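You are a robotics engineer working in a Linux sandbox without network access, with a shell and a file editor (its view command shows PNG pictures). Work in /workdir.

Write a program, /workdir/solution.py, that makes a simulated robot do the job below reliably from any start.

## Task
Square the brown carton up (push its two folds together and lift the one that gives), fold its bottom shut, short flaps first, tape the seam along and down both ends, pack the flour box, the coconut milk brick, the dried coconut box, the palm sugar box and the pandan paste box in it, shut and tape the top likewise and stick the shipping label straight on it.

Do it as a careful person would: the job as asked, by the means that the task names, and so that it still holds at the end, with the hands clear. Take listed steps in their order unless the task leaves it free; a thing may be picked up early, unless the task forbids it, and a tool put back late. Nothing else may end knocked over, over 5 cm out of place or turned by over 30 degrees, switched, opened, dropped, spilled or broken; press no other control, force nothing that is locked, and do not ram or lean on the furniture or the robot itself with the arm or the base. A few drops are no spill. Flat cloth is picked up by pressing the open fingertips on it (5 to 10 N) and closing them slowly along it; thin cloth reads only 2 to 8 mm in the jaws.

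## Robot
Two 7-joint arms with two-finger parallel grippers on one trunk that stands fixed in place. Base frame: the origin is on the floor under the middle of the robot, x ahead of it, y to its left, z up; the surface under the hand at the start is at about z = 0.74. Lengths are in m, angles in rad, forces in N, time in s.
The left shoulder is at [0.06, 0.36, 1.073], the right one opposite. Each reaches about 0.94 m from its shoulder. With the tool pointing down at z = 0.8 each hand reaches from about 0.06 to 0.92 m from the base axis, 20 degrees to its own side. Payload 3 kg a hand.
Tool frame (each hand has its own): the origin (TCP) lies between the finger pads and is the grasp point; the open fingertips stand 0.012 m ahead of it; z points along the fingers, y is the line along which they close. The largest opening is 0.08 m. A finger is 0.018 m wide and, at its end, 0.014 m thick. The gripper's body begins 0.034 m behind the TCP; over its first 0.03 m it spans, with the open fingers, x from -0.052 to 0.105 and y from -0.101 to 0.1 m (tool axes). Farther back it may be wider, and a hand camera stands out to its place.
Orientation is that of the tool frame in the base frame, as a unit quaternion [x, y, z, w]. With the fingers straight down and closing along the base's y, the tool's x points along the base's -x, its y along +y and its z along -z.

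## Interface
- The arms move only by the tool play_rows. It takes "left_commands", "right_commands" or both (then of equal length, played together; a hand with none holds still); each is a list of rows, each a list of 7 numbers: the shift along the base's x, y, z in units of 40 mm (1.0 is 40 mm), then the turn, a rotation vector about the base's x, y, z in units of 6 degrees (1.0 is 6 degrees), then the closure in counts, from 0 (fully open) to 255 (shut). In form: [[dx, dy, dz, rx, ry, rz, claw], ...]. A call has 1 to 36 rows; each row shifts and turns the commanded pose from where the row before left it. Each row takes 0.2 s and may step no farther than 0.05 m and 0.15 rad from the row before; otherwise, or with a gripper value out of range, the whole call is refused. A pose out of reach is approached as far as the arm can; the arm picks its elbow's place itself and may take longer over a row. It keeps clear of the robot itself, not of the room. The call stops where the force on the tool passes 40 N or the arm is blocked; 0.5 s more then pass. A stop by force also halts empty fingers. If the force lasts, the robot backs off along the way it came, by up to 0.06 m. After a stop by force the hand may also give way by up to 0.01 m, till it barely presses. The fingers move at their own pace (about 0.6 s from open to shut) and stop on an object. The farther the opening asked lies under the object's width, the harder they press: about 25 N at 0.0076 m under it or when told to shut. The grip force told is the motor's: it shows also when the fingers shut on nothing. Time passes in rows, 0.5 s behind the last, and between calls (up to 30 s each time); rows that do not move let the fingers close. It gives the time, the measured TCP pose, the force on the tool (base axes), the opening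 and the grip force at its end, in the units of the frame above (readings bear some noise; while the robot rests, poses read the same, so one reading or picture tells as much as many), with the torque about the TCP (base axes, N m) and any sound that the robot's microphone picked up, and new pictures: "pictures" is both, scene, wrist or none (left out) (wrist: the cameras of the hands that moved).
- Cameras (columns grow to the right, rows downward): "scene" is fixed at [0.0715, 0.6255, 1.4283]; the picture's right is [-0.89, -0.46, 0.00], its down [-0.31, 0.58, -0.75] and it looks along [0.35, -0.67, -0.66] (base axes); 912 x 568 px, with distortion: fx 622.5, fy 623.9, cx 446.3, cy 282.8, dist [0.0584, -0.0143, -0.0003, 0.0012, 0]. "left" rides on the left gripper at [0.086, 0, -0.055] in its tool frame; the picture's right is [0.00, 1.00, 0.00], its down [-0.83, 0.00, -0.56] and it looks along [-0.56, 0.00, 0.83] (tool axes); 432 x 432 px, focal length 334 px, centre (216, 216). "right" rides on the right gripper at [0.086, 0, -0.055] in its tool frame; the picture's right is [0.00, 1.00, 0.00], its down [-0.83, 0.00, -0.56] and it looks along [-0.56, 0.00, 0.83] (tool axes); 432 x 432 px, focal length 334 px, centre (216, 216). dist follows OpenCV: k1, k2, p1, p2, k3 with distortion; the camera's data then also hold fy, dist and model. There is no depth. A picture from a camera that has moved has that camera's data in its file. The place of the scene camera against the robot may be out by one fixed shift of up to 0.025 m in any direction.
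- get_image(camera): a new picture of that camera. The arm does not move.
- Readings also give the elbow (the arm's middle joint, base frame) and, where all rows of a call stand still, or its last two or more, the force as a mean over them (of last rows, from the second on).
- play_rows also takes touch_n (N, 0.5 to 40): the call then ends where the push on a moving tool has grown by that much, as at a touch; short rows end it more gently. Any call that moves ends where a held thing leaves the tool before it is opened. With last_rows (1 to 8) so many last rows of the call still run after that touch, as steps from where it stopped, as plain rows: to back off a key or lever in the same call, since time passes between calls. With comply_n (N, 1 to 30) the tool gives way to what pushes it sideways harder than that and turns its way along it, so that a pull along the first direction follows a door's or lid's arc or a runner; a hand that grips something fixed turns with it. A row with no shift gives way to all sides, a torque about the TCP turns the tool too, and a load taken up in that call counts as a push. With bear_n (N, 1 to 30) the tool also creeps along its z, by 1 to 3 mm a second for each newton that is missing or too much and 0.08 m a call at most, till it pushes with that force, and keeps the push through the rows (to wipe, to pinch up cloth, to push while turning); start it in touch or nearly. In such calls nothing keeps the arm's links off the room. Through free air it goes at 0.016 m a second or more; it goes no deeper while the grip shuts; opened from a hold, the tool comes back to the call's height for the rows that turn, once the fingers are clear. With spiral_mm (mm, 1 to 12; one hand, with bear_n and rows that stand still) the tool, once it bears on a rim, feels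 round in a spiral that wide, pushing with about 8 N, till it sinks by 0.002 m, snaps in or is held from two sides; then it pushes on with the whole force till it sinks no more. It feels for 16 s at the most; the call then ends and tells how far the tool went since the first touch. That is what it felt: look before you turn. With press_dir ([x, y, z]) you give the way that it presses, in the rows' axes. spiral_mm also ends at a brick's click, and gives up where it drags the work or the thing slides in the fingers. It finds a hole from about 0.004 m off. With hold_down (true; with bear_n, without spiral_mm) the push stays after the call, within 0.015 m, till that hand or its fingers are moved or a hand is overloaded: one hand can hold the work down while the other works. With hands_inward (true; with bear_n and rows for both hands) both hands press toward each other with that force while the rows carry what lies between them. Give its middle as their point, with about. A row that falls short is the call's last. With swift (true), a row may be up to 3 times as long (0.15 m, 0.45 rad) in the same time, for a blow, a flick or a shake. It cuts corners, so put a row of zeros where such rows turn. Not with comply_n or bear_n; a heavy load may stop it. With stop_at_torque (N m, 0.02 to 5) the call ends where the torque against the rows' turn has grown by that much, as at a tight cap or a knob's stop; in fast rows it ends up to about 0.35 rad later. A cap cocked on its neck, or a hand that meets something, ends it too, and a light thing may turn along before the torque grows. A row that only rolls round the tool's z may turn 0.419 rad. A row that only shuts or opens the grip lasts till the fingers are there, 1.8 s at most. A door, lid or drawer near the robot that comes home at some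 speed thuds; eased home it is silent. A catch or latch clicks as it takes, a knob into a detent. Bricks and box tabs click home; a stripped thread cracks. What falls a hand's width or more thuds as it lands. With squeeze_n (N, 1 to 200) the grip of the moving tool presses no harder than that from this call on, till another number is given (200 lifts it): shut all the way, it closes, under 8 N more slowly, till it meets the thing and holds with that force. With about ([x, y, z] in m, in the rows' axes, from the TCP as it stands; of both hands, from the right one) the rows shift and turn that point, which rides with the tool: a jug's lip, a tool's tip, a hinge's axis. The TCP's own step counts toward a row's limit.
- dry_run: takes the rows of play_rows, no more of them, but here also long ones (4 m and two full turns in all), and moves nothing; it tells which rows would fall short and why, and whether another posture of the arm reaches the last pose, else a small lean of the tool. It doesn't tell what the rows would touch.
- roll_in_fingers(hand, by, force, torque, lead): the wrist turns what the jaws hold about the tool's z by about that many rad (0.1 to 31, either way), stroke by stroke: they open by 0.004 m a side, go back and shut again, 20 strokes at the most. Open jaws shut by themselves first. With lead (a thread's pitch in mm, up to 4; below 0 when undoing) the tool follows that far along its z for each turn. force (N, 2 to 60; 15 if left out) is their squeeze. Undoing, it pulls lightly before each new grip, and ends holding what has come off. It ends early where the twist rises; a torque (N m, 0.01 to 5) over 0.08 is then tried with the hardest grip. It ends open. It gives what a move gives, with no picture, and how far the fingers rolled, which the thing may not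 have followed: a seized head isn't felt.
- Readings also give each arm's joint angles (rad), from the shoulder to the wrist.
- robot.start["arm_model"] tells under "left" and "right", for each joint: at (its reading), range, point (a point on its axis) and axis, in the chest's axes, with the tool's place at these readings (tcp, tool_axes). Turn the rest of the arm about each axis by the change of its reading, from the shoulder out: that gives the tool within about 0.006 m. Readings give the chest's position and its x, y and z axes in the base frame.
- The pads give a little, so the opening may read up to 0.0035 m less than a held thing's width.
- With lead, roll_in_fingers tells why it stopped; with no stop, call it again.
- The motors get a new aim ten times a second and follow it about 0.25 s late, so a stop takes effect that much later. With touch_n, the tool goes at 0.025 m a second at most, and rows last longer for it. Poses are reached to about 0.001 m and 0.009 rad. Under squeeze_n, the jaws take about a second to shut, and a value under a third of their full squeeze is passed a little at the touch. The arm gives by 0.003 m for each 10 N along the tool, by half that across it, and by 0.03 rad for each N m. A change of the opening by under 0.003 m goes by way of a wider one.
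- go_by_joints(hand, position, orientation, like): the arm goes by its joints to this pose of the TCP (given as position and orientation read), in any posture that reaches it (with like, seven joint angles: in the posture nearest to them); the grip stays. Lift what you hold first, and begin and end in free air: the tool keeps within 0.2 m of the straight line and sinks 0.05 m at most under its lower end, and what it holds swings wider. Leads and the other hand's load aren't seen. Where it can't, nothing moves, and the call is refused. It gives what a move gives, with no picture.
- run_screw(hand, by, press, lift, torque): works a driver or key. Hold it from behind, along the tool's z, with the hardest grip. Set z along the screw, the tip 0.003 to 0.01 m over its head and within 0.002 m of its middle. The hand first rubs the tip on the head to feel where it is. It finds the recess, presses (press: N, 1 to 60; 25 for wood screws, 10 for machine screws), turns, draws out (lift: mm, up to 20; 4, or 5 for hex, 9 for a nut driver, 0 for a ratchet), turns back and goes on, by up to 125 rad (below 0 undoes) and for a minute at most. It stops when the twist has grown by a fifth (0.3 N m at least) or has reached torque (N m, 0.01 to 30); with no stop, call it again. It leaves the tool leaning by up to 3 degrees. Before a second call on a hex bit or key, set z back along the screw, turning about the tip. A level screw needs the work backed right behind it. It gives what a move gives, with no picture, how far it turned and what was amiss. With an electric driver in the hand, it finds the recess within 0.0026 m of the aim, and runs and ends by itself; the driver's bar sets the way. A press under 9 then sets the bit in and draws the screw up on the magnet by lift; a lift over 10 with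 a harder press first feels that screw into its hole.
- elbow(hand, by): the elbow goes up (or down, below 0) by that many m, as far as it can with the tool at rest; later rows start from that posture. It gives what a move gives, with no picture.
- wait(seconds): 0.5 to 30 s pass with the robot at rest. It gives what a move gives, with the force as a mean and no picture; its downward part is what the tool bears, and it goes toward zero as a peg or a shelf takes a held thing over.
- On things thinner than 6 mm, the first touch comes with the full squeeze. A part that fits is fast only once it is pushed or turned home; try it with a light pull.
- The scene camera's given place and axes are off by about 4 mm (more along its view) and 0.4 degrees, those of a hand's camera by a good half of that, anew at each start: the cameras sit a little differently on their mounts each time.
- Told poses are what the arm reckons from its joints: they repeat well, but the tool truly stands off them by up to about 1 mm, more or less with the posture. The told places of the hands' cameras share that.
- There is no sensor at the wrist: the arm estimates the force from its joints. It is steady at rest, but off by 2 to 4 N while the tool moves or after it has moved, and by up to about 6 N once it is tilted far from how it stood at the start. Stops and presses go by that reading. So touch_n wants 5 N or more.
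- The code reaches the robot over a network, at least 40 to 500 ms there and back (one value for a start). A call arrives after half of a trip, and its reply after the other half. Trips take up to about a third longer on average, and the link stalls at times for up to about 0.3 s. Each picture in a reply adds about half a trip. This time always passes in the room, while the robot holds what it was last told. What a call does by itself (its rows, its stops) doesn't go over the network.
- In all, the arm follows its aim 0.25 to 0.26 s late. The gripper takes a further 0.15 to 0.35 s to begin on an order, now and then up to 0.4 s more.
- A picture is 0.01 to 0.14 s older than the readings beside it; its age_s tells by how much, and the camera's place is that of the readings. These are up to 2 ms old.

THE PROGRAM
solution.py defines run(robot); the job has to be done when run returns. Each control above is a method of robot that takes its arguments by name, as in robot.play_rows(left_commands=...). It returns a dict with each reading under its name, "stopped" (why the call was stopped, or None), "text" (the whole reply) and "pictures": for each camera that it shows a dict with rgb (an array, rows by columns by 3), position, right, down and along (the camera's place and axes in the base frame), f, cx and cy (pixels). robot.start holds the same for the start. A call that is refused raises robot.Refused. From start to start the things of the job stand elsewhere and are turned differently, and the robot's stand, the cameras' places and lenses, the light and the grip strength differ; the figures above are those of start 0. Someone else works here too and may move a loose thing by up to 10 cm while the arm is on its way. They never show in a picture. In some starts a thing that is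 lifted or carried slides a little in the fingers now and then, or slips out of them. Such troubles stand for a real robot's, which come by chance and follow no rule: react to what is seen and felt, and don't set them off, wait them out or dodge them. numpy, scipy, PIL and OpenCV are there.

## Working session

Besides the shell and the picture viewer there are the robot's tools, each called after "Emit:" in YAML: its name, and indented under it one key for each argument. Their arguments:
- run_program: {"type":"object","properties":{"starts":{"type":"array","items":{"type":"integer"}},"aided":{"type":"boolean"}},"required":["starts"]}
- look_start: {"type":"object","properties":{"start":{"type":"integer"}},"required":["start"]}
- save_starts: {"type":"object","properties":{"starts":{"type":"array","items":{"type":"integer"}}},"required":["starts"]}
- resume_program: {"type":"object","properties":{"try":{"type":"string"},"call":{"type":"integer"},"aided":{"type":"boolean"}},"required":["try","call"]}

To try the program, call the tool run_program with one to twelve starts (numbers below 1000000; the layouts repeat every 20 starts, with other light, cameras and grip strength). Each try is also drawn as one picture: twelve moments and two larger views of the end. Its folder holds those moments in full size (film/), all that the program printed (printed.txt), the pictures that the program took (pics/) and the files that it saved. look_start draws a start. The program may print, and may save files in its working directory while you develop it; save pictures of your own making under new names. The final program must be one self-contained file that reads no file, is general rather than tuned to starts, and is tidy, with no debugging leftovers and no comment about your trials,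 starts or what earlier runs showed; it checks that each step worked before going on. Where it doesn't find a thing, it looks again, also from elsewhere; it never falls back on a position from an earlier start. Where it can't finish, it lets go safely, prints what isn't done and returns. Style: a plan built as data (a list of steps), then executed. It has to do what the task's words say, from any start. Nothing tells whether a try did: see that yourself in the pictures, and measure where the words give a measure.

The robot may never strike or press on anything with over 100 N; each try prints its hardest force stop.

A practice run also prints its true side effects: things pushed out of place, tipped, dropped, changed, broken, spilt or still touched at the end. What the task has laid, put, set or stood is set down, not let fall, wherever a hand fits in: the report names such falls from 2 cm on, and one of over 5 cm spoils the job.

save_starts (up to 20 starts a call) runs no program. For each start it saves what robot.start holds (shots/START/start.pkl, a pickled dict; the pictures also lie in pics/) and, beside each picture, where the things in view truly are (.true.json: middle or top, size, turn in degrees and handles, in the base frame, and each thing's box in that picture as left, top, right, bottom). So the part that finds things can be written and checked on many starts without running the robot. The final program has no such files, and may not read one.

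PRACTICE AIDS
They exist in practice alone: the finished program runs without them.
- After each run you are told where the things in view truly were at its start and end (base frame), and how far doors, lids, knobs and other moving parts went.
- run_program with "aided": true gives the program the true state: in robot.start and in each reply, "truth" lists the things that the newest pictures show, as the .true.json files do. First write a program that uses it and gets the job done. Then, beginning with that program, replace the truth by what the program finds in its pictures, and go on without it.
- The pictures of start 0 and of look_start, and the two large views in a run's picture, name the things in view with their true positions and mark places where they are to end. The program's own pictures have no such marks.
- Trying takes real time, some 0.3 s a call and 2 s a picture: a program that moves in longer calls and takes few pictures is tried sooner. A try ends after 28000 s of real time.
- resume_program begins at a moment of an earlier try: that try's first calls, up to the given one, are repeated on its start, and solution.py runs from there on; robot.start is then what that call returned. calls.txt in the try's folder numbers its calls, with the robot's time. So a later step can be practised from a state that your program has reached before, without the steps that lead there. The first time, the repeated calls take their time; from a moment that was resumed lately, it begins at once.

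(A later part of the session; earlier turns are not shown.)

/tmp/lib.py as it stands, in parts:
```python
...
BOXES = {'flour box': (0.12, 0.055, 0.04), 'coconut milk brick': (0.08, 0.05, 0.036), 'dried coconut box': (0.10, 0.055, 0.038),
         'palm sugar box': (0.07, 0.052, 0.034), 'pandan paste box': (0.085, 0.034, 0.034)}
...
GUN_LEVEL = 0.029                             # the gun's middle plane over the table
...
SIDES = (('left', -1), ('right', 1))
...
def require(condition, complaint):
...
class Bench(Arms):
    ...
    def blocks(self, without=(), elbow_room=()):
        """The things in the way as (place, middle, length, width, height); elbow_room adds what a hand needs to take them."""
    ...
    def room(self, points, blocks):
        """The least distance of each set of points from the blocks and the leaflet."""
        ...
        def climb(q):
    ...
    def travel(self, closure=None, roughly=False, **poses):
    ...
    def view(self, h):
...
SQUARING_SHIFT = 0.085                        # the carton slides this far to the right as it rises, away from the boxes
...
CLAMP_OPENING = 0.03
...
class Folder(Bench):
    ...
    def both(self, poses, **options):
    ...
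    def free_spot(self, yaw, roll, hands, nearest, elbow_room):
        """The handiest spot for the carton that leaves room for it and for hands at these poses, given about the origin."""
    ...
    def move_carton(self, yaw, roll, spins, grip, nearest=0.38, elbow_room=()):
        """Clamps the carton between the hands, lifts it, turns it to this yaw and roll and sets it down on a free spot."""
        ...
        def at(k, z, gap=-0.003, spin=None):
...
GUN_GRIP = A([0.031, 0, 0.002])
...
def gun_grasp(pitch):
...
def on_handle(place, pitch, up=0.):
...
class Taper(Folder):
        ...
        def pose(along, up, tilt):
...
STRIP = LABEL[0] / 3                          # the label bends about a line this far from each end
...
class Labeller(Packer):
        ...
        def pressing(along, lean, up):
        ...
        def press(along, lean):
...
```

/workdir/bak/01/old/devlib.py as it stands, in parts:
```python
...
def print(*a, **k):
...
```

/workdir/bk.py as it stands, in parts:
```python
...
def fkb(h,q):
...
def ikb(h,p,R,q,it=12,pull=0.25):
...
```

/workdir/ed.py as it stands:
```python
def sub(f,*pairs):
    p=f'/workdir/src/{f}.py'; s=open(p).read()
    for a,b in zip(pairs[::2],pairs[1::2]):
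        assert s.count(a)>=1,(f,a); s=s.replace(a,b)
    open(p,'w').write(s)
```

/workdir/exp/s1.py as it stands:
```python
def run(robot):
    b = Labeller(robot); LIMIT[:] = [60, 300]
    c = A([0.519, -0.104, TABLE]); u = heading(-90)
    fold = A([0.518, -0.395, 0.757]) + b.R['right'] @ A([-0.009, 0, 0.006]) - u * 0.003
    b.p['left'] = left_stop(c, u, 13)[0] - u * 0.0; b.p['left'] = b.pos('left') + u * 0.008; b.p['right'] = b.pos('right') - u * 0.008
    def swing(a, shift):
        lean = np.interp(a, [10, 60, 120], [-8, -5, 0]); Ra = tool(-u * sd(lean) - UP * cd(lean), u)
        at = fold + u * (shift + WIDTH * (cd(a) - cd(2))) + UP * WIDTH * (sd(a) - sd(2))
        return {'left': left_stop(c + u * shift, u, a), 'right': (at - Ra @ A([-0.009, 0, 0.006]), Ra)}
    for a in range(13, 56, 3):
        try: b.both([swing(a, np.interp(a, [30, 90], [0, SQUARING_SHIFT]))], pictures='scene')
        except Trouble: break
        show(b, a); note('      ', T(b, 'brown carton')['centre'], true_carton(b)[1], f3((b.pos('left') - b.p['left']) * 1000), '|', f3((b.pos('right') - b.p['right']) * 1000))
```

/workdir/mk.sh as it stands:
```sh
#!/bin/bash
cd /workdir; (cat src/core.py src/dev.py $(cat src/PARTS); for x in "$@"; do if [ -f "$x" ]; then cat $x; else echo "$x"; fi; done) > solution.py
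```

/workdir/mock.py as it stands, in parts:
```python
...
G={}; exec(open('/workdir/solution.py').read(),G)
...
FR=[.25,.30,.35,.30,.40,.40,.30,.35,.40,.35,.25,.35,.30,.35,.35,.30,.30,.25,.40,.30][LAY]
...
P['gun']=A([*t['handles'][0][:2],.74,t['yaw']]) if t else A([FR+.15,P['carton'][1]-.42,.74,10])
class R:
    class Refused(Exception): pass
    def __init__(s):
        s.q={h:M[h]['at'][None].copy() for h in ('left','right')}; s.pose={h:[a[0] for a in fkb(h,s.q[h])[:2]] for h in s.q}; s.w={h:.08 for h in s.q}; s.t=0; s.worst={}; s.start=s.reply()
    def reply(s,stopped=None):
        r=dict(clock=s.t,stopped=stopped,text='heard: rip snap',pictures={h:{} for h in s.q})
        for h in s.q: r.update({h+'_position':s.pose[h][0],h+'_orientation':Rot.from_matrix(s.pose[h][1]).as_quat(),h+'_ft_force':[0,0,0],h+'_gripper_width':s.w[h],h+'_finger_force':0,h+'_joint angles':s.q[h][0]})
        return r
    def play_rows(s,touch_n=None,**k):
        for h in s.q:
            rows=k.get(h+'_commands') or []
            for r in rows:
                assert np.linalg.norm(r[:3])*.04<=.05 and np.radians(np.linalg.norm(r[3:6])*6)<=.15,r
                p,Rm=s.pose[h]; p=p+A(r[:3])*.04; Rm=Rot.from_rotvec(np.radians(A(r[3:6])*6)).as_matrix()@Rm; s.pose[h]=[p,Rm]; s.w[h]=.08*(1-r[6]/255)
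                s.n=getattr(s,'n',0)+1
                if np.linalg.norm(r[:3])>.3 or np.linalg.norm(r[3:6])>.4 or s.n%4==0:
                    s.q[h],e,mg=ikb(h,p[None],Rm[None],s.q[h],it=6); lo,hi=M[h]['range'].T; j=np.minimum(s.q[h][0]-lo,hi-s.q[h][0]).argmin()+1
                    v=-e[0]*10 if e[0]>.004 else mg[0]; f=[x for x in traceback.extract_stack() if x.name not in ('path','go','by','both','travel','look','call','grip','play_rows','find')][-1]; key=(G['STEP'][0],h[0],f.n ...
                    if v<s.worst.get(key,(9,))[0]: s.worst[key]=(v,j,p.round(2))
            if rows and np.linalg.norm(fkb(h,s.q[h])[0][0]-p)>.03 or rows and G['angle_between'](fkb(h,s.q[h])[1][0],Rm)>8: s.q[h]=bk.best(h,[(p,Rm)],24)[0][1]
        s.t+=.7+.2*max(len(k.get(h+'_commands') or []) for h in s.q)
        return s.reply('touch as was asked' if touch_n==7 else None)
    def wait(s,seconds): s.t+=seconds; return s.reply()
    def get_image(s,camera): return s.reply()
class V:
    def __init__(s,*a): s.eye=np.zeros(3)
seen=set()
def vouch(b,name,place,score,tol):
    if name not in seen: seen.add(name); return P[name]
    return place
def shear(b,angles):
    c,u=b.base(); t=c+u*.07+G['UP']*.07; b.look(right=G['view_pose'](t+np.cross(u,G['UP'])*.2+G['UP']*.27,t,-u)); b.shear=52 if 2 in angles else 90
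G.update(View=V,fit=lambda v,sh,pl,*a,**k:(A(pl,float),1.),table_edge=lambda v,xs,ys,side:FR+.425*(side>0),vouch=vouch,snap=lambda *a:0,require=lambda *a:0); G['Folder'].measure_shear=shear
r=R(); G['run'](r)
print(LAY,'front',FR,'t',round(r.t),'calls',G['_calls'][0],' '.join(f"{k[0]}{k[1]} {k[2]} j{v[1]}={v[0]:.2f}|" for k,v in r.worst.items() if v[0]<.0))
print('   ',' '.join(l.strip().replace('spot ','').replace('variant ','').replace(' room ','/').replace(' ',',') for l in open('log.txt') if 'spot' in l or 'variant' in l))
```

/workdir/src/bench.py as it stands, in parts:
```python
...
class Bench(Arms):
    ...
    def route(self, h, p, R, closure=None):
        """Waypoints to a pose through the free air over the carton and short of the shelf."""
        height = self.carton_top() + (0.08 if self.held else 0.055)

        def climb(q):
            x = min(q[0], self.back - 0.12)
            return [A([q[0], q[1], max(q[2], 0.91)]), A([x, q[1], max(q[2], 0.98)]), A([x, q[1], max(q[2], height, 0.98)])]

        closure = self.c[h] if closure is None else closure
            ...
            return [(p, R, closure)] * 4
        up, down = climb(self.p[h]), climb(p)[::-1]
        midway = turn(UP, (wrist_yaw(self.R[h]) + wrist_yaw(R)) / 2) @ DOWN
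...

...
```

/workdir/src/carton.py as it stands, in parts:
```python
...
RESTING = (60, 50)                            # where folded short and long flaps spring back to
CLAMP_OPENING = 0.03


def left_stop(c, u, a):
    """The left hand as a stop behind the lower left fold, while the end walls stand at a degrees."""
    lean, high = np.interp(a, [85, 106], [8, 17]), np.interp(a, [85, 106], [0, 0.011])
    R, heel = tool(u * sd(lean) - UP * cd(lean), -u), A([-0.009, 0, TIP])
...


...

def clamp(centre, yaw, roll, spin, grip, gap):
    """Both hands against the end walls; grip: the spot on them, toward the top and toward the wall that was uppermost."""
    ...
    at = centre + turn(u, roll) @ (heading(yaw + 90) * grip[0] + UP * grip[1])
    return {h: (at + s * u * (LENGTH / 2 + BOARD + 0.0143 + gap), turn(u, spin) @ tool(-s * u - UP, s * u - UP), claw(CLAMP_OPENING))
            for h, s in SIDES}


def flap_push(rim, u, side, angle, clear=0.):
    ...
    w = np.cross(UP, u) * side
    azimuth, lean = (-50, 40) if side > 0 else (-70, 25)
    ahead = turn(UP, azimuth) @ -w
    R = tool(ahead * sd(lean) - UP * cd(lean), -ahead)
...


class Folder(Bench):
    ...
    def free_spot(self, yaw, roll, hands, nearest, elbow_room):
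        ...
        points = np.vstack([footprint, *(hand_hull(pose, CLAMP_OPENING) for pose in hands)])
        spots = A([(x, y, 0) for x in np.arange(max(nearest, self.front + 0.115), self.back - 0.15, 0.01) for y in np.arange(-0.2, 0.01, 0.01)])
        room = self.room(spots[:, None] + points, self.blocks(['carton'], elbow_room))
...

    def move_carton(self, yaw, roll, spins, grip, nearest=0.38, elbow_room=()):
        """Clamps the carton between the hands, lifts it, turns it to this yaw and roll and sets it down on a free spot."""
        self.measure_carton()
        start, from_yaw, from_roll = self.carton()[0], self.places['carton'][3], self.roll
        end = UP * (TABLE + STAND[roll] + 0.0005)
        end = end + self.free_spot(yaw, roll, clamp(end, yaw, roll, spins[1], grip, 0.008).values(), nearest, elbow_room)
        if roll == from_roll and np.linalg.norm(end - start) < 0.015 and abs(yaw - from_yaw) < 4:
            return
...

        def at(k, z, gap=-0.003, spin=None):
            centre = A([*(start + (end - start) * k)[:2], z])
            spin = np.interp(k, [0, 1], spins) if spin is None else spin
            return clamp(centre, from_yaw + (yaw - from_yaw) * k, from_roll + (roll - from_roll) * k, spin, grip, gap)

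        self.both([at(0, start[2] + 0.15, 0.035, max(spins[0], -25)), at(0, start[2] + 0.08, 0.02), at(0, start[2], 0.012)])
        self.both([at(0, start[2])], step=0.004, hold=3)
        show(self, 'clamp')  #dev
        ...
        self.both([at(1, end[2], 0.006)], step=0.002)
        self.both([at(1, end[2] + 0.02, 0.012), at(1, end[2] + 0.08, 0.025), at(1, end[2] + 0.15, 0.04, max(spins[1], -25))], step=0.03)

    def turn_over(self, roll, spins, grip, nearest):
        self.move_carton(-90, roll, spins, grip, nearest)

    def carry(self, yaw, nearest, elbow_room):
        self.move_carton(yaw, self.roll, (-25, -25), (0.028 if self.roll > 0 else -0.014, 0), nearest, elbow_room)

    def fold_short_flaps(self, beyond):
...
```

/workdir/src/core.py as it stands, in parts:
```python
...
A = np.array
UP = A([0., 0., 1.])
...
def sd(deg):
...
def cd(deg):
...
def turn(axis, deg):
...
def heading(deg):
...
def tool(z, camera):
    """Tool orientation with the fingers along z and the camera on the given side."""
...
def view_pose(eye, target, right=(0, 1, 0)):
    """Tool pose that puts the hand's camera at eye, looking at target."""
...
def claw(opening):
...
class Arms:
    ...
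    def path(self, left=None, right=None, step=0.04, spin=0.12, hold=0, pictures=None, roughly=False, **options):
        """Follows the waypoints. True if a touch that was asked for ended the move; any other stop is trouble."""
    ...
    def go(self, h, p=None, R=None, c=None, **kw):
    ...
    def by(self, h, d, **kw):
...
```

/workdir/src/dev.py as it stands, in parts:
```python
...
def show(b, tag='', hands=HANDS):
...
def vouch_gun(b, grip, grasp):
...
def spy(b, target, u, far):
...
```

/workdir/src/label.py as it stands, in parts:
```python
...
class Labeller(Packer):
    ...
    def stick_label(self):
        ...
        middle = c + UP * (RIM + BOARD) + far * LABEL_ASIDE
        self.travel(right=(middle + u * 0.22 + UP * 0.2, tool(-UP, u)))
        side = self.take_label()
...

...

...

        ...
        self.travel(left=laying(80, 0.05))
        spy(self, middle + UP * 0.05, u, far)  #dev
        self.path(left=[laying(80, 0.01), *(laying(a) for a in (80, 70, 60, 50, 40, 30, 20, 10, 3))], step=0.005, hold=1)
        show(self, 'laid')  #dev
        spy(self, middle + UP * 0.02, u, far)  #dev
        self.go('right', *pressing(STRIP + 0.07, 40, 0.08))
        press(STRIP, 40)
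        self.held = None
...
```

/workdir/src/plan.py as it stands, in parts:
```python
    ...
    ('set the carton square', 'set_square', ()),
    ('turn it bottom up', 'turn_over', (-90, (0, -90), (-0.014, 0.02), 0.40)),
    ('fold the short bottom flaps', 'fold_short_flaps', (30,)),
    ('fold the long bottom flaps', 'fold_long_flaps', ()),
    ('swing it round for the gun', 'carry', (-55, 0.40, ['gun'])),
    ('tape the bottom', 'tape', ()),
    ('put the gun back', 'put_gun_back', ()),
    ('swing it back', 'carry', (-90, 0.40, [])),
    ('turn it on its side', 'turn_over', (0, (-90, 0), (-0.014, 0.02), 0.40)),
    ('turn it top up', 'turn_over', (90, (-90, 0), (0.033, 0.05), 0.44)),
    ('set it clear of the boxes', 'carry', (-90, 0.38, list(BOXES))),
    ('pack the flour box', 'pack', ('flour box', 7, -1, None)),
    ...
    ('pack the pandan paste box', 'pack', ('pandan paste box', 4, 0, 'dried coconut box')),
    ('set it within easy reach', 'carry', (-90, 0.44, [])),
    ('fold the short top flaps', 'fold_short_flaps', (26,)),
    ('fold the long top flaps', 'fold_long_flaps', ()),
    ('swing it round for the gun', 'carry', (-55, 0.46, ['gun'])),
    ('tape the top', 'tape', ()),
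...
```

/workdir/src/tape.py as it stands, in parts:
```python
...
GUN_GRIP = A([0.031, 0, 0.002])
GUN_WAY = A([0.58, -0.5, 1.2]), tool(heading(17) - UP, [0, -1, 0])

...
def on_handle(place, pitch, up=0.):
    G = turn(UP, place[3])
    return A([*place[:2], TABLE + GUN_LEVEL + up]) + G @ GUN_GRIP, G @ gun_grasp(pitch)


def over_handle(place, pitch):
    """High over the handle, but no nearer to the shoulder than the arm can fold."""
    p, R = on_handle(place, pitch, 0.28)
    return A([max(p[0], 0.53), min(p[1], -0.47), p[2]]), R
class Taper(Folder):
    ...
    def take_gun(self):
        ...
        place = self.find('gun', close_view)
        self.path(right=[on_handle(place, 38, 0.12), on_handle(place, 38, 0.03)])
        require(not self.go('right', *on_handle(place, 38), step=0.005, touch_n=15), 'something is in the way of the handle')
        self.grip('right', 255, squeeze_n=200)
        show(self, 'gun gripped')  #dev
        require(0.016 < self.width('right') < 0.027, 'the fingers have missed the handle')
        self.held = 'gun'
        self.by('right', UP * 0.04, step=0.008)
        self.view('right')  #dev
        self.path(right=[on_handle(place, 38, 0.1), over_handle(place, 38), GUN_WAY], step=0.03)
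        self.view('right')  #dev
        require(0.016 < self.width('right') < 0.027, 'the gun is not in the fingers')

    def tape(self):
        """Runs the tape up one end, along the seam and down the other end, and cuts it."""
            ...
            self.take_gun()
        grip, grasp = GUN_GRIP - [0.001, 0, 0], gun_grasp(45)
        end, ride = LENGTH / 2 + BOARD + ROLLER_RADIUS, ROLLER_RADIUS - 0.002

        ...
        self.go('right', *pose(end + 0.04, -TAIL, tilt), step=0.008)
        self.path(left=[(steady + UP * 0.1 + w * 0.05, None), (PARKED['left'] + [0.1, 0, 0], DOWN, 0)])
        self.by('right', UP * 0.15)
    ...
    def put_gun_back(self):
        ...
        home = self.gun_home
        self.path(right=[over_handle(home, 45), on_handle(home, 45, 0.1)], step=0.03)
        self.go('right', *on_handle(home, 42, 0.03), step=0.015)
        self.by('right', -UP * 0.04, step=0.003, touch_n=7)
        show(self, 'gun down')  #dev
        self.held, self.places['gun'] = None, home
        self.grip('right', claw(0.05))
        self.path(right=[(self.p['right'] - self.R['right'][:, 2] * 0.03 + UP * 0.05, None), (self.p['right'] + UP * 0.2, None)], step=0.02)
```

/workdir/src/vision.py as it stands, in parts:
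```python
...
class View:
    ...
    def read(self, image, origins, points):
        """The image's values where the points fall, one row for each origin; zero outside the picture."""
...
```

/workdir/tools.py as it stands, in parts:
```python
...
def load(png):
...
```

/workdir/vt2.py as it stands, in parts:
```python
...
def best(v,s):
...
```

```bash
cd /workdir; python3 - <<'E'
s=open('mock.py').read()
s=s.replace('''                    if v<s.worst.get(key,(9,))[0]: s.worst[key]=(v,j,p.round(2))
''','''                    if v<s.worst.get(key,(9,))[0]: s.worst[key]=(v,j,p.round(2))
''')
old=s[s.index('    def play_rows'):s.index('    def wait')]
new='''    def play_rows(s,touch_n=None,**k):
        hs=[h for h in s.q if k.get(h+'_commands')]; N=len(k[hs[0]+'_commands'])
        f=[x for x in traceback.extract_stack() if x.name not in ('path','go','by','both','travel','look','call','grip','play_rows','find')][-1]; at=f.name[:9]+':'+str(f.lineno)
        def rec(h,kind,v,p):
            key=(G['STEP'][0],h[0],at,kind[0])
            if v<s.worst.get(key,(9,))[0]: s.worst[key]=(v,kind,p.round(2))
        for i in range(N):
            for h in hs:
                r=k[h+'_commands'][i]
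                assert np.linalg.norm(r[:3])*.04<=.05 and np.radians(np.linalg.norm(r[3:6])*6)<=.15,r
                p,Rm=s.pose[h]; p=p+A(r[:3])*.04; Rm=Rot.from_rotvec(np.radians(A(r[3:6])*6)).as_matrix()@Rm; s.pose[h]=[p,Rm]; s.w[h]=.08*(1-r[6]/255)
                if np.linalg.norm(r[:3])>.3 or np.linalg.norm(r[3:6])>.4 or i%3==0 or i==N-1:
                    s.q[h],e,mg=ikb(h,p[None],Rm[None],s.q[h],it=6); lo,hi=M[h]['range'].T; j=np.minimum(s.q[h][0]-lo,hi-s.q[h][0]).argmin()+1
                    rec(h,f'j{j}',-e[0]*10 if e[0]>.004 else mg[0],p)
                    Pj=fkb(h,s.q[h])[2][0]; balls=[(p-Rm[:,2]*d,.058) for d in (.12,.16,.2,.25)]+[(Pj[4],.07),(Pj[3],.09),(p+Rm@[.095,0,-.07],.02),(p+Rm@[0,.08,-.07],.04),(p+Rm@[0,-.08,-.07],.04)]
                    rec(h,'shelf',min(np.linalg.norm(np.maximum([FR+.44-q[0],1.23-q[2],q[1]-.12],0))-r_ for q,r_ in balls)-.01,p)
                    b=W[0]
                    if b and len(b.places)>7:
                        skip=['carton']+[n for n in b.places if n in (b.held,)]+(['gun'] if 'gun' in at else [])+([CUR[0]] if G['STEP'][0] in range(13,18) else [])+(['label'] if 'label' in at or 'take_lab' in at else [])
                        rec(h,'things',b.room(G['hand_hull'](s.pose[h],s.w[h]),b.blocks(skip))-.001,p)
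            if np.linalg.norm(s.pose['left'][0]-s.pose['right'][0])<.33:
                for h,o in (('left','right'),('right','left')):
                    q=(G['hand_hull'](s.pose[h],s.w[h])-s.pose[o][0])@s.pose[o][1]
                    rec('both','hands',min((lambda d:np.linalg.norm(np.maximum(d,0),axis=1)+np.minimum(d.max(1),0))(np.abs(q-c)-e).min() for c,e in BX(s.w[o]))-.006,s.pose[h][0])
        for h in hs:
            p,Rm=s.pose[h]
            if np.linalg.norm(fkb(h,s.q[h])[0][0]-p)>.03 or G['angle_between'](fkb(h,s.q[h])[1][0],Rm)>8: s.q[h]=bk.best(h,[(p,Rm)],24)[0][1]
        s.t+=.7+.2*N
        return s.reply('touch as was asked' if touch_n==7 else None)
'''
s=s.replace(old,new).replace('class R:','''W=[None]; CUR=[None]; _b=G['begin']
def begin(b,n,t): W[0]=b; CUR[0]=t.replace('pack the ',''); _b(b,n,t)
G['begin']=begin
BX=lambda w:[([0,0,-.0735],[.02,.102,.0365]),([0,0,-.0735],[.032,.06,.0365]),([-.041,0,-.069],[.011,.018,.019]),([.095,0,-.07],[.015,.013,.015]),([0,0,-.19],[.045,.045,.09]),([0,w/2+.01,-.012],[.009,.01,.024]),([0,-w/2-.01,-.012],[.009,.01,.024])]
class R:''')
s=s.replace('''{k[2]} j{v[1]}={v[0]:.2f}|"''','''{k[2]} {v[1]}={v[0]*(100 if k[3]=='j' else 1000):.0f}|"''').replace("print('   ',' '","if os.environ.get('V'): print('   ',' '")
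open('mock.py','w').write(s)
from ed import sub
sub('carton','''    azimuth, lean = (-50, 40) if side > 0 else (-70, 25)
''','''    azimuth, lean = (np.interp(angle, [0, 60], [-78, -50]), 40) if side > 0 else (-70, 25)
''',
"np.interp(a, [85, 106], [0, 0.011])","np.interp(a, [80, 106], [0, 0.011])",
"np.interp(a, [30, 90], [0, SQUARING_SHIFT])","np.interp(a, [61, 91], [0, SQUARING_SHIFT])")
E
cat mk20; ./mk.sh; ./mk20 2>&1 | cut -c1-900
```

```text
#!/bin/bash
cd /workdir; echo ${@:-$(seq 0 19)} | tr ' ' '\n' | OMP_NUM_THREADS=1 xargs -P2 -I{} sh -c '(echo "LAY={}"; cat mock.py) | python3 -'
0 front 0.25 t 976 calls 371 0r survey:637 shelf=-9| 2r set_squar:819 j4=-5| 5r fold_long:916 shelf=-6| 6r move_cart:871 shelf=-39| 7r measure_c:693 shelf=-68| 7r take_gun:963 j6=-154| 7r tape:989 shelf=-5| 7r tape:996 shelf=-2| 7l tape:1008 shelf=-7| 7l tape:1012 shelf=-7| 7l tape:1027 shelf=-36| 8r put_gun_b:1037 j4=-137| 9r move_cart:861 shelf=-68| 10r move_cart:861 things=-11| 10r move_cart:862 things=-11| 11r move_cart:861 things=-1| 11r move_cart:862 things=-1| 11r move_cart:864 things=-1| 14l take_box:1071 j4=-47| 20r fold_long:911 shelf=-3| 20r fold_long:916 shelf=-17| 20r fold_long:924 shelf=-2| 21r measure_c:693 shelf=-2| 22r measure_c:693 shelf=-41| 22r take_gun:963 j6=-147| 22l tape:1027 shelf=-13| 23r put_gun_b:1037 j4=-136| 24r stick_lab:1184 shelf=-10| 24b spy:255 hands=-5| 24r spy:256 j4=-7| 24r spy:256 shelf=-10| 24b spy:256 hands=-3| 24r stick_lab:1205 shelf=-27| 24b pr
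1 front 0.25 t 977 calls 371 0r survey:637 shelf=-9| 1r push_fold:776 things=-12| 1r push_fold:778 things=-12| 5r fold_long:911 shelf=-3| 5r fold_long:916 shelf=-36| 5r fold_long:924 shelf=-23| 6r measure_c:693 shelf=-23| 6r move_cart:871 shelf=-41| 7r measure_c:693 shelf=-68| 7r take_gun:963 j4=-114| 7r tape:989 j7=-13| 7r tape:989 shelf=-15| 7r tape:996 shelf=-12| 7l tape:1008 shelf=-16| 7l tape:1012 shelf=-17| 7l tape:1027 shelf=-46| 8r put_gun_b:1037 j4=-56| 9r measure_c:693 j6=-452| 9r move_cart:861 shelf=-68| 11r move_cart:861 things=-12| 11r move_cart:862 things=-11| 11r move_cart:864 things=-3| 12l move_cart:861 things=-0| 12l move_cart:862 things=-0| 20r fold_long:911 shelf=-3| 20r fold_long:916 shelf=-17| 20r fold_long:924 shelf=-2| 21r measure_c:693 shelf=-2| 22r measure_c:693 shelf=-41| 22r take_gun:963 j4=-116| 22r tape:989 j7=-27| 22l tape:1027 shelf=-13| 23r put_gun_b:1037
2 front 0.3 t 975 calls 371 6r move_cart:871 shelf=-39| 7r measure_c:693 shelf=-48| 8r put_gun_b:1037 j6=-32| 8r put_gun_b:1038 j6=-67| 9r measure_c:693 j2=-1094| 9r move_cart:861 shelf=-47| 16r take_box:1088 things=-10| 16r take_box:1090 things=-10| 16r take_box:1094 things=-6| 22r measure_c:693 shelf=-24| 23r put_gun_b:1037 j6=-32| 23r put_gun_b:1038 j6=-67| 24r measure_c:693 j2=-1097| 24r measure_c:693 shelf=-5| 24b spy:255 hands=-5| 24b spy:256 hands=-3| 24b press:1196 hands=-8|
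3 front 0.25 t 979 calls 371 0r survey:637 shelf=-9| 5r fold_long:911 shelf=-3| 5r fold_long:916 shelf=-36| 5r fold_long:924 shelf=-23| 6r measure_c:693 shelf=-23| 6r move_cart:871 shelf=-41| 7r measure_c:693 shelf=-68| 7r take_gun:963 j6=-34| 7r take_gun:964 j6=-46| 7r take_gun:965 j6=-44| 7r take_gun:969 j6=-38| 7r take_gun:971 j4=-9| 7r tape:989 shelf=-15| 7r tape:996 shelf=-12| 7l tape:1008 shelf=-16| 7l tape:1012 shelf=-17| 7l tape:1027 shelf=-46| 8r put_gun_b:1038 j6=-35| 8r put_gun_b:1039 j6=-57| 9r move_cart:861 shelf=-68| 14l take_box:1087 things=-6| 14l take_box:1088 things=-7| 15l take_box:1088 things=-4| 15l take_box:1090 things=-4| 15l take_box:1094 things=-0| 17l take_box:1088 things=-0| 20r fold_long:911 shelf=-3| 20r fold_long:916 shelf=-17| 20r fold_long:924 shelf=-2| 21r measure_c:693 shelf=-2| 22r measure_c:693 shelf=-41| 22r tape:989 j7=-28| 22l tape:1027 shelf=-13| 2
5 front 0.35 t 938 calls 357 1l push_fold:776 things=-11| 1r push_fold:776 things=-1| 1r push_fold:778 things=-1| 1l push_fold:793 things=-10| 6r move_cart:871 shelf=-10| 7r measure_c:693 shelf=-10| 8r put_gun_b:1037 j6=-39| 8r put_gun_b:1038 j6=-73| 9r move_cart:861 shelf=-7| 11r move_cart:861 things=-9| 11r move_cart:862 things=-9| 16r take_box:1088 things=-4| 16r take_box:1090 things=-4| 16r take_box:1094 things=-0| 22r tape:989 j7=-18| 23r put_gun_b:1037 j6=-39| 23r put_gun_b:1038 j6=-73| 24l take_labe:1175 j5=-8| 24l stick_lab:1200 j6=-258| 24b spy:255 hands=-5| 24b spy:256 hands=-3| 24b press:1196 hands=-8|
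4 front 0.4 t 970 calls 371 6r move_cart:871 shelf=-1| 7r measure_c:693 shelf=-1| 7r tape:989 j7=-167| 11l move_cart:861 things=-5| 11l move_cart:862 things=-5| 22r tape:989 j7=-235| 24b spy:255 hands=-5| 24b spy:256 hands=-3| 24b press:1196 hands=-8|
6 front 0.25 t 977 calls 371 0r survey:637 shelf=-9| 5r fold_long:911 shelf=-3| 5r fold_long:916 shelf=-36| 5r fold_long:924 shelf=-23| 6r measure_c:693 shelf=-23| 6r move_cart:871 shelf=-41| 7r measure_c:693 shelf=-68| 7r tape:989 shelf=-15| 7r tape:996 shelf=-12| 7l tape:1008 shelf=-16| 7l tape:1012 shelf=-17| 7l tape:1027 shelf=-46| 8r put_gun_b:1038 j6=-35| 8r put_gun_b:1039 j6=-57| 9r move_cart:861 shelf=-68| 14l take_box:1071 j4=-63| 14l take_box:1087 j6=-31| 14l stow:1109 j6=-533| 16r take_box:1088 things=-5| 16r take_box:1090 things=-5| 16r take_box:1094 things=-2| 20r fold_long:911 shelf=-3| 20r fold_long:916 shelf=-17| 20r fold_long:924 shelf=-2| 21r measure_c:693 shelf=-2| 22r measure_c:693 shelf=-41| 22r tape:989 j7=-46| 22l tape:1027 shelf=-13| 23r put_gun_b:1038 j6=-36| 23r put_gun_b:1039 j6=-57| 24r stick_lab:1184 shelf=-10| 24l stick_lab:1200 j6=-239| 24b spy:255 hands=-5
7 front 0.3 t 971 calls 371 6r move_cart:871 shelf=-39| 7r measure_c:693 shelf=-48| 8r put_gun_b:1037 j6=-48| 8r put_gun_b:1038 j6=-86| 9r measure_c:693 j2=-1095| 9r measure_c:693 shelf=-3| 9r move_cart:861 shelf=-47| 16r take_box:1088 things=-6| 16r take_box:1090 things=-6| 16r take_box:1094 things=-3| 22r measure_c:693 shelf=-24| 22r take_gun:971 j6=-655| 22r tape:989 j7=-259| 23r put_gun_b:1037 j6=-48| 23r put_gun_b:1038 j6=-86| 24r measure_c:693 j2=-1126| 24r measure_c:693 shelf=-11| 24l take_labe:1169 j5=-18| 24l take_labe:1170 j5=-15| 24l take_labe:1175 j5=-37| 24l stick_lab:1200 j1=-255| 24b spy:255 hands=-5| 24b spy:256 hands=-3| 24b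 press:1196 hands=-8|
8 front 0.4 t 942 calls 357 1r push_fold:776 things=-1| 1r push_fold:778 things=-1| 6r move_cart:871 shelf=-1| 7r measure_c:693 shelf=-1| 7r tape:989 j7=-168| 11l move_cart:861 things=-4| 11l move_cart:862 things=-5| 13l take_box:1087 j7=-45| 17l take_box:1087 things=-1| 17l take_box:1088 things=-4| 22r tape:989 j7=-234| 24b spy:255 hands=-5| 24b spy:256 hands=-3| 24b press:1196 hands=-8|
9 front 0.3 t 986 calls 371 6r move_cart:871 shelf=-39| 7r measure_c:693 shelf=-48| 8r put_gun_b:1037 j6=-22| 8r put_gun_b:1038 j6=-56| 9r move_cart:861 shelf=-47| 16r take_box:1088 things=-7| 16r take_box:1090 things=-7| 16r take_box:1094 things=-3| 22r measure_c:693 shelf=-24| 22r tape:989 j7=-74| 23r put_gun_b:1037 j6=-23| 23r put_gun_b:1038 j6=-56| 24l take_labe:1169 j6=-87| 24b spy:255 hands=-5| 24b spy:256 hands=-3| 24b press:1196 hands=-8|
10 front 0.25 t 973 calls 371 0r survey:637 shelf=-9| 1l push_fold:776 things=-7| 1l push_fold:793 things=-3| 6r move_cart:871 shelf=-39| 7r measure_c:693 shelf=-68| 7l tape:1027 shelf=-26| 8r put_gun_b:1037 j4=-43| 8r put_gun_b:1038 j6=-85| 9r move_cart:861 shelf=-68| 10l move_cart:861 things=-15| 10l move_cart:862 things=-15| 10l move_cart:864 things=-4| 14l take_box:1071 j4=-55| 14l take_box:1087 j4=-6| 16r take_box:1088 things=-7| 16r take_box:1090 things=-7| 16r take_box:1094 things=-4| 20r fold_long:916 shelf=-1| 22r measure_c:693 shelf=-41| 22r tape:989 j7=-31| 22l tape:1027 shelf=-13| 23r put_gun_b:1037 j6=-44| 23r put_gun_b:1038 j6=-85| 24r stick_lab:1184 shelf=-10| 24b spy:255 hands=-5| 24r spy:256 shelf=-10| 24b spy:256 hands=-3| 24r stick_lab:1205 shelf=-27| 24b press:1196 hands=-8|
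11 front 0.3 t 969 calls 371 5r fold_long:916 shelf=-21| 5r fold_long:924 shelf=-8| 6r measure_c:693 shelf=-8| 6r move_cart:871 shelf=-39| 7r measure_c:693 shelf=-48| 7r tape:989 j7=-12| 8r put_gun_b:1039 j6=-22| 8r put_gun_b:1042 j6=-22| 8r put_gun_b:1043 j6=-13| 9r move_cart:861 shelf=-47| 11l move_cart:861 things=-5| 11l move_cart:862 things=-5| 15r take_box:1088 things=-9| 15r take_box:1090 things=-9| 15r take_box:1094 things=-6| 22r measure_c:693 shelf=-24| 22r tape:989 j7=-13| 23r put_gun_b:1039 j6=-22| 23r put_gun_b:1042 j6=-22| 23r put_gun_b:1043 j6=-13| 24b spy:255 hands=-5| 24b spy:256 hands=-3| 24b press:1196 hands=-8|
12 front 0.3 t 972 calls 371 6r move_cart:871 shelf=-39| 7r measure_c:693 shelf=-58| 7r take_gun:971 j6=-655| 7r tape:989 j7=-189| 7l tape:1027 shelf=-1| 8r put_gun_b:1037 j6=-106| 9r move_cart:861 shelf=-57| 10r move_cart:861 things=-11| 10r move_cart:862 things=-11| 11r move_cart:861 things=-23| 11r move_cart:862 things=-23| 11r move_cart:864 things=-3| 12r move_cart:861 things=-7| 12r move_cart:862 things=-3| 22r measure_c:693 shelf=-41| 22r take_gun:963 j6=-111| 22r tape:989 j7=-215| 22l tape:1027 shelf=-7| 23r put_gun_b:1037 j6=-138| 24r stick_lab:1184 shelf=-0| 24b spy:255 hands=-5| 24r spy:256 shelf=-0| 24b spy:256 hands=-3| 24r stick_lab:1205 shelf=-17| 24b press:1196 hands=-8|
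13 front 0.35 t 974 calls 371 1l push_fold:776 things=-4| 1l push_fold:793 things=-1| 6r move_cart:871 shelf=-10| 7r measure_c:693 shelf=-10| 7r tape:989 j7=-8| 8r put_gun_b:1038 j6=-31| 8r put_gun_b:1039 j6=-54| 9r move_cart:861 shelf=-7| 15l take_box:1088 things=-4| 15l take_box:1090 things=-4| 15l take_box:1094 things=-1| 17l take_box:1087 things=-4| 17l take_box:1088 things=-8| 22r tape:989 j7=-64| 23r put_gun_b:1038 j6=-31| 23r put_gun_b:1039 j6=-54| 24l stick_lab:1200 j6=-267| 24b spy:255 hands=-5| 24b spy:256 hands=-3| 24b press:1196 hands=-8|
14 front 0.35 t 942 calls 362 6r move_cart:871 shelf=-10| 7r measure_c:693 shelf=-10| 8r put_gun_b:1037 j6=-35| 8r put_gun_b:1038 j6=-68| 9r move_cart:861 shelf=-7| 11r move_cart:861 things=-8| 11r move_cart:862 things=-4| 22r tape:989 j7=-38| 23r put_gun_b:1037 j6=-35| 23r put_gun_b:1038 j6=-68| 24l stick_lab:1200 j6=-257| 24b spy:255 hands=-5| 24b spy:256 hands=-3| 24b press:1196 hands=-8|
15 front 0.3 t 984 calls 371 1l push_fold:776 things=-2| 1l push_fold:793 things=-1| 6r move_cart:871 shelf=-39| 7r measure_c:693 shelf=-48| 8r put_gun_b:1037 j6=-68| 9r measure_c:693 j2=-1097| 9r measure_c:693 shelf=-9| 9r move_cart:861 shelf=-47| 10r move_cart:861 things=-11| 10r move_cart:862 things=-11| 11l move_cart:861 things=-3| 11r move_cart:861 things=-23| 11l move_cart:862 things=-3| 11r move_cart:862 things=-20| 11r move_cart:864 things=-3| 16r take_box:1088 things=-3| 16r take_box:1090 things=-3| 17l take_box:1087 things=-11| 17l take_box:1088 things=-11| 22r measure_c:693 shelf=-39| 23r put_gun_b:1037 j6=-68| 24r measure_c:693 j2=-1089| 24r measure_c:693 shelf=-12| 24b spy:255 hands=-5| 24b spy:256 hands=-3| 24r stick_lab:1205 shelf=-7| 24b press:1196 hands=-8|
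16 front 0.25 t 969 calls 371 0r survey:637 shelf=-9| 5r fold_long:911 shelf=-3| 5r fold_long:916 shelf=-36| 5r fold_long:924 shelf=-23| 6r measure_c:693 shelf=-23| 6r move_cart:871 shelf=-41| 7r measure_c:693 shelf=-68| 7r tape:989 shelf=-15| 7r tape:996 shelf=-12| 7l tape:1008 shelf=-16| 7l tape:1012 shelf=-17| 7l tape:1027 shelf=-46| 8r put_gun_b:1038 j6=-15| 8r put_gun_b:1039 j6=-36| 8r put_gun_b:1042 j6=-35| 8r put_gun_b:1043 j6=-25| 9r move_cart:861 shelf=-68| 18r move_cart:861 things=-4| 20r fold_long:911 shelf=-3| 20r fold_long:916 shelf=-17| 20r fold_long:924 shelf=-2| 21r measure_c:693 shelf=-2| 22r measure_c:693 shelf=-41| 22l tape:1027 shelf=-13| 23r put_gun_b:1038 j6=-15| 23r put_gun_b:1039 j6=-36| 23r put_gun_b:1042 j6=-35| 23r put_gun_b:1043 j6=-25| 24r stick_lab:1184 shelf=-10| 24l take_labe:1164 shelf=-8| 24l take_labe:1169 shelf=-1| 24b spy:255 hands=-5| 24r spy:256 she
17 front 0.25 t 987 calls 371 0r survey:637 shelf=-9| 5r fold_long:916 shelf=-16| 5r fold_long:924 shelf=-3| 6r measure_c:693 shelf=-3| 6r move_cart:871 shelf=-39| 7r measure_c:693 shelf=-68| 7l tape:1027 shelf=-26| 8r put_gun_b:1037 j6=-35| 8r put_gun_b:1038 j6=-75| 9r move_cart:861 shelf=-68| 14l take_box:1071 j4=-10| 14l take_box:1087 j4=-7| 20r fold_long:911 shelf=-3| 20r fold_long:916 shelf=-17| 20r fold_long:924 shelf=-2| 21r measure_c:693 shelf=-2| 22r measure_c:693 shelf=-41| 22l tape:1027 shelf=-13| 23r put_gun_b:1037 j6=-36| 23r put_gun_b:1038 j6=-75| 24r stick_lab:1184 shelf=-10| 24b spy:255 hands=-5| 24r spy:256 shelf=-10| 24b spy:256 hands=-3| 24r stick_lab:1205 shelf=-27| 24b press:1196 hands=-8|
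18 front 0.4 t 982 calls 371 6r move_cart:871 shelf=-1| 7r measure_c:693 shelf=-1| 7r tape:989 j7=-162| 11l move_cart:861 things=-5| 11l move_cart:862 things=-5| 22r tape:989 j7=-67| 24b spy:255 hands=-5| 24b spy:256 hands=-3| 24b press:1196 hands=-8|
19 front 0.25 t 981 calls 371 0r survey:637 shelf=-9| 1l push_fold:776 things=-2| 1r push_fold:776 things=-16| 1r push_fold:778 things=-14| 1r push_fold:781 things=-1| 5r fold_long:911 shelf=-3| 5r fold_long:916 shelf=-36| 5r fold_long:924 shelf=-23| 6r measure_c:693 shelf=-23| 6r move_cart:871 shelf=-42| 7r measure_c:693 shelf=-68| 7r take_gun:963 j6=-83| 7r tape:989 shelf=-15| 7r tape:996 shelf=-12| 7l tape:1008 shelf=-16| 7l tape:1012 shelf=-17| 7l tape:1027 shelf=-46| 9r measure_c:693 j6=-452| 9r move_cart:861 shelf=-68| 12r move_cart:861 things=-5| 12r move_cart:862 things=-1| 16r take_box:1087 things=-1| 16r take_box:1088 things=-12| 16r take_box:1090 things=-12| 16r take_box:1094 things=-8| 17l take_box:1088 things=-2| 22r measure_c:693 shelf=-41| 22r tape:989 j7=-9| 22l tape:1027 shelf=-13| 23r put_gun_b:1037 j4=-59| 24r measure_c:693 j2=-1112| 24r measure_c:693 shelf=-56| 24r st
```

```bash
cd /workdir; python3 - <<'E'
from ed import sub
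sub('carton',
'''def clamp(centre, yaw, roll, spin, grip, gap):''','''def clamp(centre, yaw, roll, spin, grip, gap, lean=45):''',
'''turn(u, spin) @ tool(-s * u - UP, s * u - UP), claw(CLAMP_OPENING))
            for h, s in SIDES}''','''turn(u, spin) @ tool(-s * u * sd(lean) - UP * cd(lean), s * u),
                claw(CLAMP_OPENING)) for h, s in SIDES}''',
'''np.arange(max(nearest, self.front + 0.115), self.back - 0.15, 0.01) for y in np.arange(-0.2, 0.01, 0.01)])''',
'''np.arange(nearest, max(nearest, self.front + 0.19) + 0.005, 0.01) for y in np.arange(-0.2, 0.02, 0.01)])''',
'''        spots = A([(x''','''        nearest = max(nearest, self.front + 0.115)
        spots = A([(x''',
'''    def move_carton(self, yaw, roll, spins, grip, nearest=0.38, elbow_room=()):
        """Clamps the carton between the hands, lifts it, turns it to this yaw and roll and sets it down on a free spot."""
''','''    def move_carton(self, yaw, roll, hold, next_hold, nearest, elbow_room=()):
        """Clamps the carton between the hands, lifts it, turns it to this yaw and roll and sets it down on a free spot."""
        spins, grip = hold
''',
'''        end = end + self.free_spot(yaw, roll, clamp(end, yaw, roll, spins[1], grip, 0.008).values(), nearest, elbow_room)
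''','''        hands = [*clamp(end, yaw, roll, spins[1], grip, 0.008).values(), *clamp(end, yaw, roll, next_hold[0][0], next_hold[1], 0.008).values()]
        end = end + self.free_spot(yaw, roll, hands, nearest, elbow_room)
''',
'''        def at(k, z, gap=-0.003, spin=None):
            centre = A([*(start + (end - start) * k)[:2], z])
            spin = np.interp(k, [0, 1], spins) if spin is None else spin
            return clamp(centre, from_yaw + (yaw - from_yaw) * k, from_roll + (roll - from_roll) * k, spin, grip, gap)

        self.both([at(0, start[2] + 0.15, 0.035, max(spins[0], -25)), at(0, start[2] + 0.08, 0.02), at(0, start[2], 0.012)])
''','''        def at(k, z, gap=-0.003, spun=1., lean=45):
            centre, spin = A([*(start + (end - start) * k)[:2], z]), np.interp(k, [0, 1], spins) * spun
            return clamp(centre, from_yaw + (yaw - from_yaw) * k, from_roll + (roll - from_roll) * k, spin, grip, gap, lean)

        def way_in(k, z):
            """Upright hands come down beside the carton and lean only then, under the shelf."""
            return [at(k, z + 0.16, 0.05, 0, 0), at(k, z + 0.05, 0.04, 0, 15), at(k, z + 0.04, 0.03, 0.3), at(k, z + 0.025, 0.018), at(k, z, 0.012)]

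        self.both(way_in(0, start[2]))
''',
'''        self.both([at(1, end[2] + 0.02, 0.012), at(1, end[2] + 0.08, 0.025), at(1, end[2] + 0.15, 0.04, max(spins[1], -25))], step=0.03)

    def turn_over(self, roll, spins, grip, nearest):
        self.move_carton(-90, roll, spins, grip, nearest)

    def carry(self, yaw, nearest, elbow_room):
        self.move_carton(yaw, self.roll, (-25, -25), (0.028 if self.roll > 0 else -0.014, 0), nearest, elbow_room)
''','''        self.both(way_in(1, end[2])[::-1], step=0.03)
''',
'''CLAMP_OPENING = 0.03
''','''CLAMP_OPENING = 0.03
# Holds of the carton: how far the hands are spun about its length at the start and at the end, and the spot that they press on.
ONTO_TOP, ONTO_SIDE, ONTO_BOTTOM = ((0, -90), (-0.014, 0.02)), ((-90, 0), (-0.022, 0.02)), ((-90, 0), (0.033, 0.06))
BOTTOM_UP, TOP_UP = ((-25, -25), (-0.014, 0)), ((-25, -25), (0.028, 0))
''')
sub('plan',
"'turn_over', (-90, (0, -90), (-0.014, 0.02), 0.40))","'move_carton', (-90, -90, ONTO_TOP, BOTTOM_UP, 0.40))",
"'carry', (-55, 0.40, ['gun']))","'move_carton', (-55, -90, BOTTOM_UP, BOTTOM_UP, 0.40, ['gun']))",
"'carry', (-90, 0.40, []))","'move_carton', (-90, -90, BOTTOM_UP, ONTO_SIDE, 0.40))",
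"'turn_over', (0, (-90, 0), (-0.014, 0.02), 0.40))","'move_carton', (-90, 0, ONTO_SIDE, ONTO_BOTTOM, 0.40))",
"'turn_over', (90, (-90, 0), (0.033, 0.05), 0.44))","'move_carton', (-90, 90, ONTO_BOTTOM, TOP_UP, 0.44))",
"'carry', (-90, 0.38, list(BOXES)))","'move_carton', (-90, 90, TOP_UP, TOP_UP, 0.38, list(BOXES)))",
"'carry', (-90, 0.44, []))","'move_carton', (-90, 90, TOP_UP, TOP_UP, 0.44))",
"'carry', (-55, 0.46, ['gun']))","'move_carton', (-55, 90, TOP_UP, TOP_UP, 0.46, ['gun']))")
sub('bench','''        def climb(q):
            x = min(q[0], self.back - 0.12)
''','''        def climb(q, R):
            x = min(q[0], self.back - 0.07 + min(-0.05, 0.25 * R[0, 2]))
''',"climb(self.p[h]), climb(p)[::-1]","climb(self.p[h], self.R[h]), climb(p, R)[::-1]")
sub('tape','''GUN_WAY =''','''TAKING_PITCH, CARRYING_PITCH = 20, 45         # the gun tips in the fingers until its handle rests against the hand
GUN_WAY =''',
'''            G = turn(UP, place[3])
            return 'right', view_pose(place[:3] + G @ [0.02, 0, 0.33], place[:3] + G @ [0.10, 0, GUN_LEVEL], G[:, 1])
''','''            p, R = on_handle(place, 0, 0.15)
            return 'right', (p + heading(place[3]) * 0.015, R)
''',
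'''        self.path(right=[on_handle(place, 38, 0.12), on_handle(place, 38, 0.03)])
        require(not self.go('right', *on_handle(place, 38), step=0.005, touch_n=15), 'something is in the way of the handle')
        self.grip('right', 255, squeeze_n=200)
''','''        self.path(right=[(*on_handle(place, TAKING_PITCH, 0.09), claw(0.055)), on_handle(place, TAKING_PITCH, 0.03)])
        require(not self.go('right', *on_handle(place, TAKING_PITCH), step=0.005, touch_n=15), 'something is in the way of the handle')
        self.grip('right', 255, squeeze_n=14)
''',
'''        self.by('right', UP * 0.04, step=0.008)
        self.view('right')  #dev
        self.path(right=[on_handle(place, 38, 0.1), over_handle(place, 38), GUN_WAY], step=0.03)
''','''        self.view('right')  #dev
        self.by('right', UP * 0.095 + heading(place[3]) * 0.01, step=0.008, hold=2)
        self.grip('right', 255, squeeze_n=200)
        self.view('right'); show(self, 'lifted'); vouch_gun(self, GUN_GRIP, gun_grasp(45))  #dev
        self.path(right=[on_handle(place, TAKING_PITCH, 0.15), over_handle(place), GUN_WAY], step=0.03)
''',
'''def over_handle(place, pitch):''','''def over_handle(place):''',"on_handle(place, pitch, 0.28)","on_handle(place, 30, 0.28)",
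"gun_grasp(45)\n        end","gun_grasp(CARRYING_PITCH)\n        end",
"steady + UP * 0.1 + w * 0.05","steady + UP * 0.08 + w * 0.02 + t * 0.03",
'''        self.path(right=[over_handle(home, 45), on_handle(home, 45, 0.1)], step=0.03)
        self.go('right', *on_handle(home, 42, 0.03), step=0.015)
        self.by('right', -UP * 0.04, step=0.003, touch_n=7)
''','''        self.path(right=[over_handle(home), on_handle(home, TAKING_PITCH, 0.15), on_handle(home, TAKING_PITCH, 0.1)], step=0.03)
        self.go('right', *on_handle(home, TAKING_PITCH, 0.06), step=0.008)
        self.go('right', *on_handle(home, TAKING_PITCH, 0.001), step=0.005, squeeze_n=14, touch_n=15)
''',
'''[(self.p['right'] - self.R['right'][:, 2] * 0.03 + UP * 0.05, None), (self.p['right'] + UP * 0.2, None)], step=0.02)''',
'''[(self.p['right'] + UP * 0.06, None), on_handle(home, 0, 0.15)], step=0.02, squeeze_n=200)''')
sub('label',"self.travel(right=(middle + u * 0.22 + UP * 0.2, tool(-UP, u)))","self.travel(right=(c + u * 0.2 - far * 0.05 + UP * 0.24, tool(-UP, u)))",
"        spy(self, middle + UP * 0.05, u, far)  #dev\n","", "        spy(self, middle + UP * 0.02, u, far)  #dev\n","        self.view('right')  #dev\n","press(STRIP, 40)","press(STRIP + 0.005, 45)","pressing(STRIP + 0.07, 40, 0.08)","pressing(STRIP + 0.06, 45, 0.06)")
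s=open('mock.py').read()
i=s.index("print(LAY,'front'")
s=s[:i]+'''pickle.dump(({k:v for k,v in r.worst.items() if v[0]<0},FR,r.t,[l.strip().replace('spot ','').replace('variant ','').replace(' room ','/').replace(' ',',') for l in open('log.txt') if 'spot' in l or 'variant' in l]),open(f'/tmp/mockres{LAY}.pk','wb'))
'''
open('mock.py','w').write(s)
open('mk20','w').write('''#!/bin/bash
cd /workdir; rm -f /tmp/mockres*; echo ${@:-$(seq 0 19)} | tr ' ' '\\n' | OMP_NUM_THREADS=1 xargs -P2 -I{} sh -c '(echo "LAY={}"; cat mock.py) | python3 - 2>&1 | tail -4'
python3 - <<'E'
import pickle,glob,os,re
T={}
for f in sorted(glob.glob('/tmp/mockres*.pk'),key=lambda f:int(f[12:-3])):
    w,FR,t,sp=pickle.load(open(f,'rb')); L=int(f[12:-3])
    if os.environ.get('V'): print(L,FR,round(t),' '.join(sp))
    for k,v in w.items():
        x=v[0]*(100 if k[3]=='j' else 1000)
        if x<-4: T.setdefault((k[0],k[1],k[2],v[1]),[]).append(f'{L}:{-x:.0f}')
for k in sorted(T): print(*k,' '.join(T[k][:9]),'...'*(len(T[k])>9))
E
''')
E
./mk.sh; ./mk20
```

```text
  File "<stdin>", line 108
    open('mk20','w').write('''#!/bin/bash
                           ^
SyntaxError: unterminated triple-quoted string literal (detected at line 119)
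bash: unexpected EOF while looking for matching `''
```

```bash
d=$(ls -dt /tmp/bash_jobs.*/* | sed -n 2p); ls -la $d; cd /workdir; diff -q src/carton.py bak/01/carton.py; grep -c ONTO_TOP src/carton.py
```

```text
total 260
drwxr-xr-x 10 agent agent  4096 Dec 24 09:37 .
drwxr-xr-x 22 root  root   4096 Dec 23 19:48 ..
drwxr-xr-x  2 agent agent  4096 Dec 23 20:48 __pycache__
drwxr-xr-x  3 agent agent  4096 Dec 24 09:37 bak
-rw-r--r--  1 agent agent  2218 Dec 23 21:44 bk.py
-rw-r--r--  1 agent agent   188 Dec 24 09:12 ed.py
drwxr-xr-x  2 agent agent  4096 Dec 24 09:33 exp
-rw-r--r--  1 agent agent    76 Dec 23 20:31 geo.py
-rw-r--r--  1 agent agent  2122 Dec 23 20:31 kin.py
-rw-r--r--  1 agent agent 64411 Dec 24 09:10 layouts.pk
-rw-r--r--  1 agent agent  1085 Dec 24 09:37 ld.py
-rwxr-xr-x  1 agent agent   248 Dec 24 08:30 lg
-rwxr-xr-x  1 agent agent   352 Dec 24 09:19 lg2
-rwxr-xr-x  1 agent agent   140 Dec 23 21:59 lgs
-rwxr-xr-x  1 agent agent   158 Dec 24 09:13 mk.sh
-rwxr-xr-x  1 agent agent   146 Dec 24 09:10 mk20
-rw-r--r--  1 agent agent  5427 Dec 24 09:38 mock.py
-rw-r--r--  1 agent agent   753 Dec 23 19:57 mont.py
drwxr-xr-x  2 agent agent  4096 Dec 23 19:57 pics
-rw-r--r--  1 agent agent   762 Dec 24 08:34 pm.py
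-rw-r--r--  1 agent agent  2048 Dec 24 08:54 reach.py
drwxr-xr-x 84 agent agent  4096 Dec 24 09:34 runs
drwxr-xr-x 22 agent agent  4096 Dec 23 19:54 shots
-rw-r--r--  1 agent agent 65929 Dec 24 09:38 solution.py
drwxr-xr-x  3 agent agent  4096 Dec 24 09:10 src
drwxr-xr-x  3 agent agent  4096 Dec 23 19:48 start0
-rw-r--r--  1 agent agent  2181 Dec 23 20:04 tools.py
-rw-r--r--  1 agent agent   883 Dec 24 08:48 vt.py
-rw-r--r--  1 agent agent  1680 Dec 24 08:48 vt1.py
-rw-r--r--  1 agent agent  2173 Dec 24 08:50 vt2.py
-rw-r--r--  1 agent agent   778 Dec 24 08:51 vt3.py
Files src/carton.py and bak/01/carton.py differ
0
```

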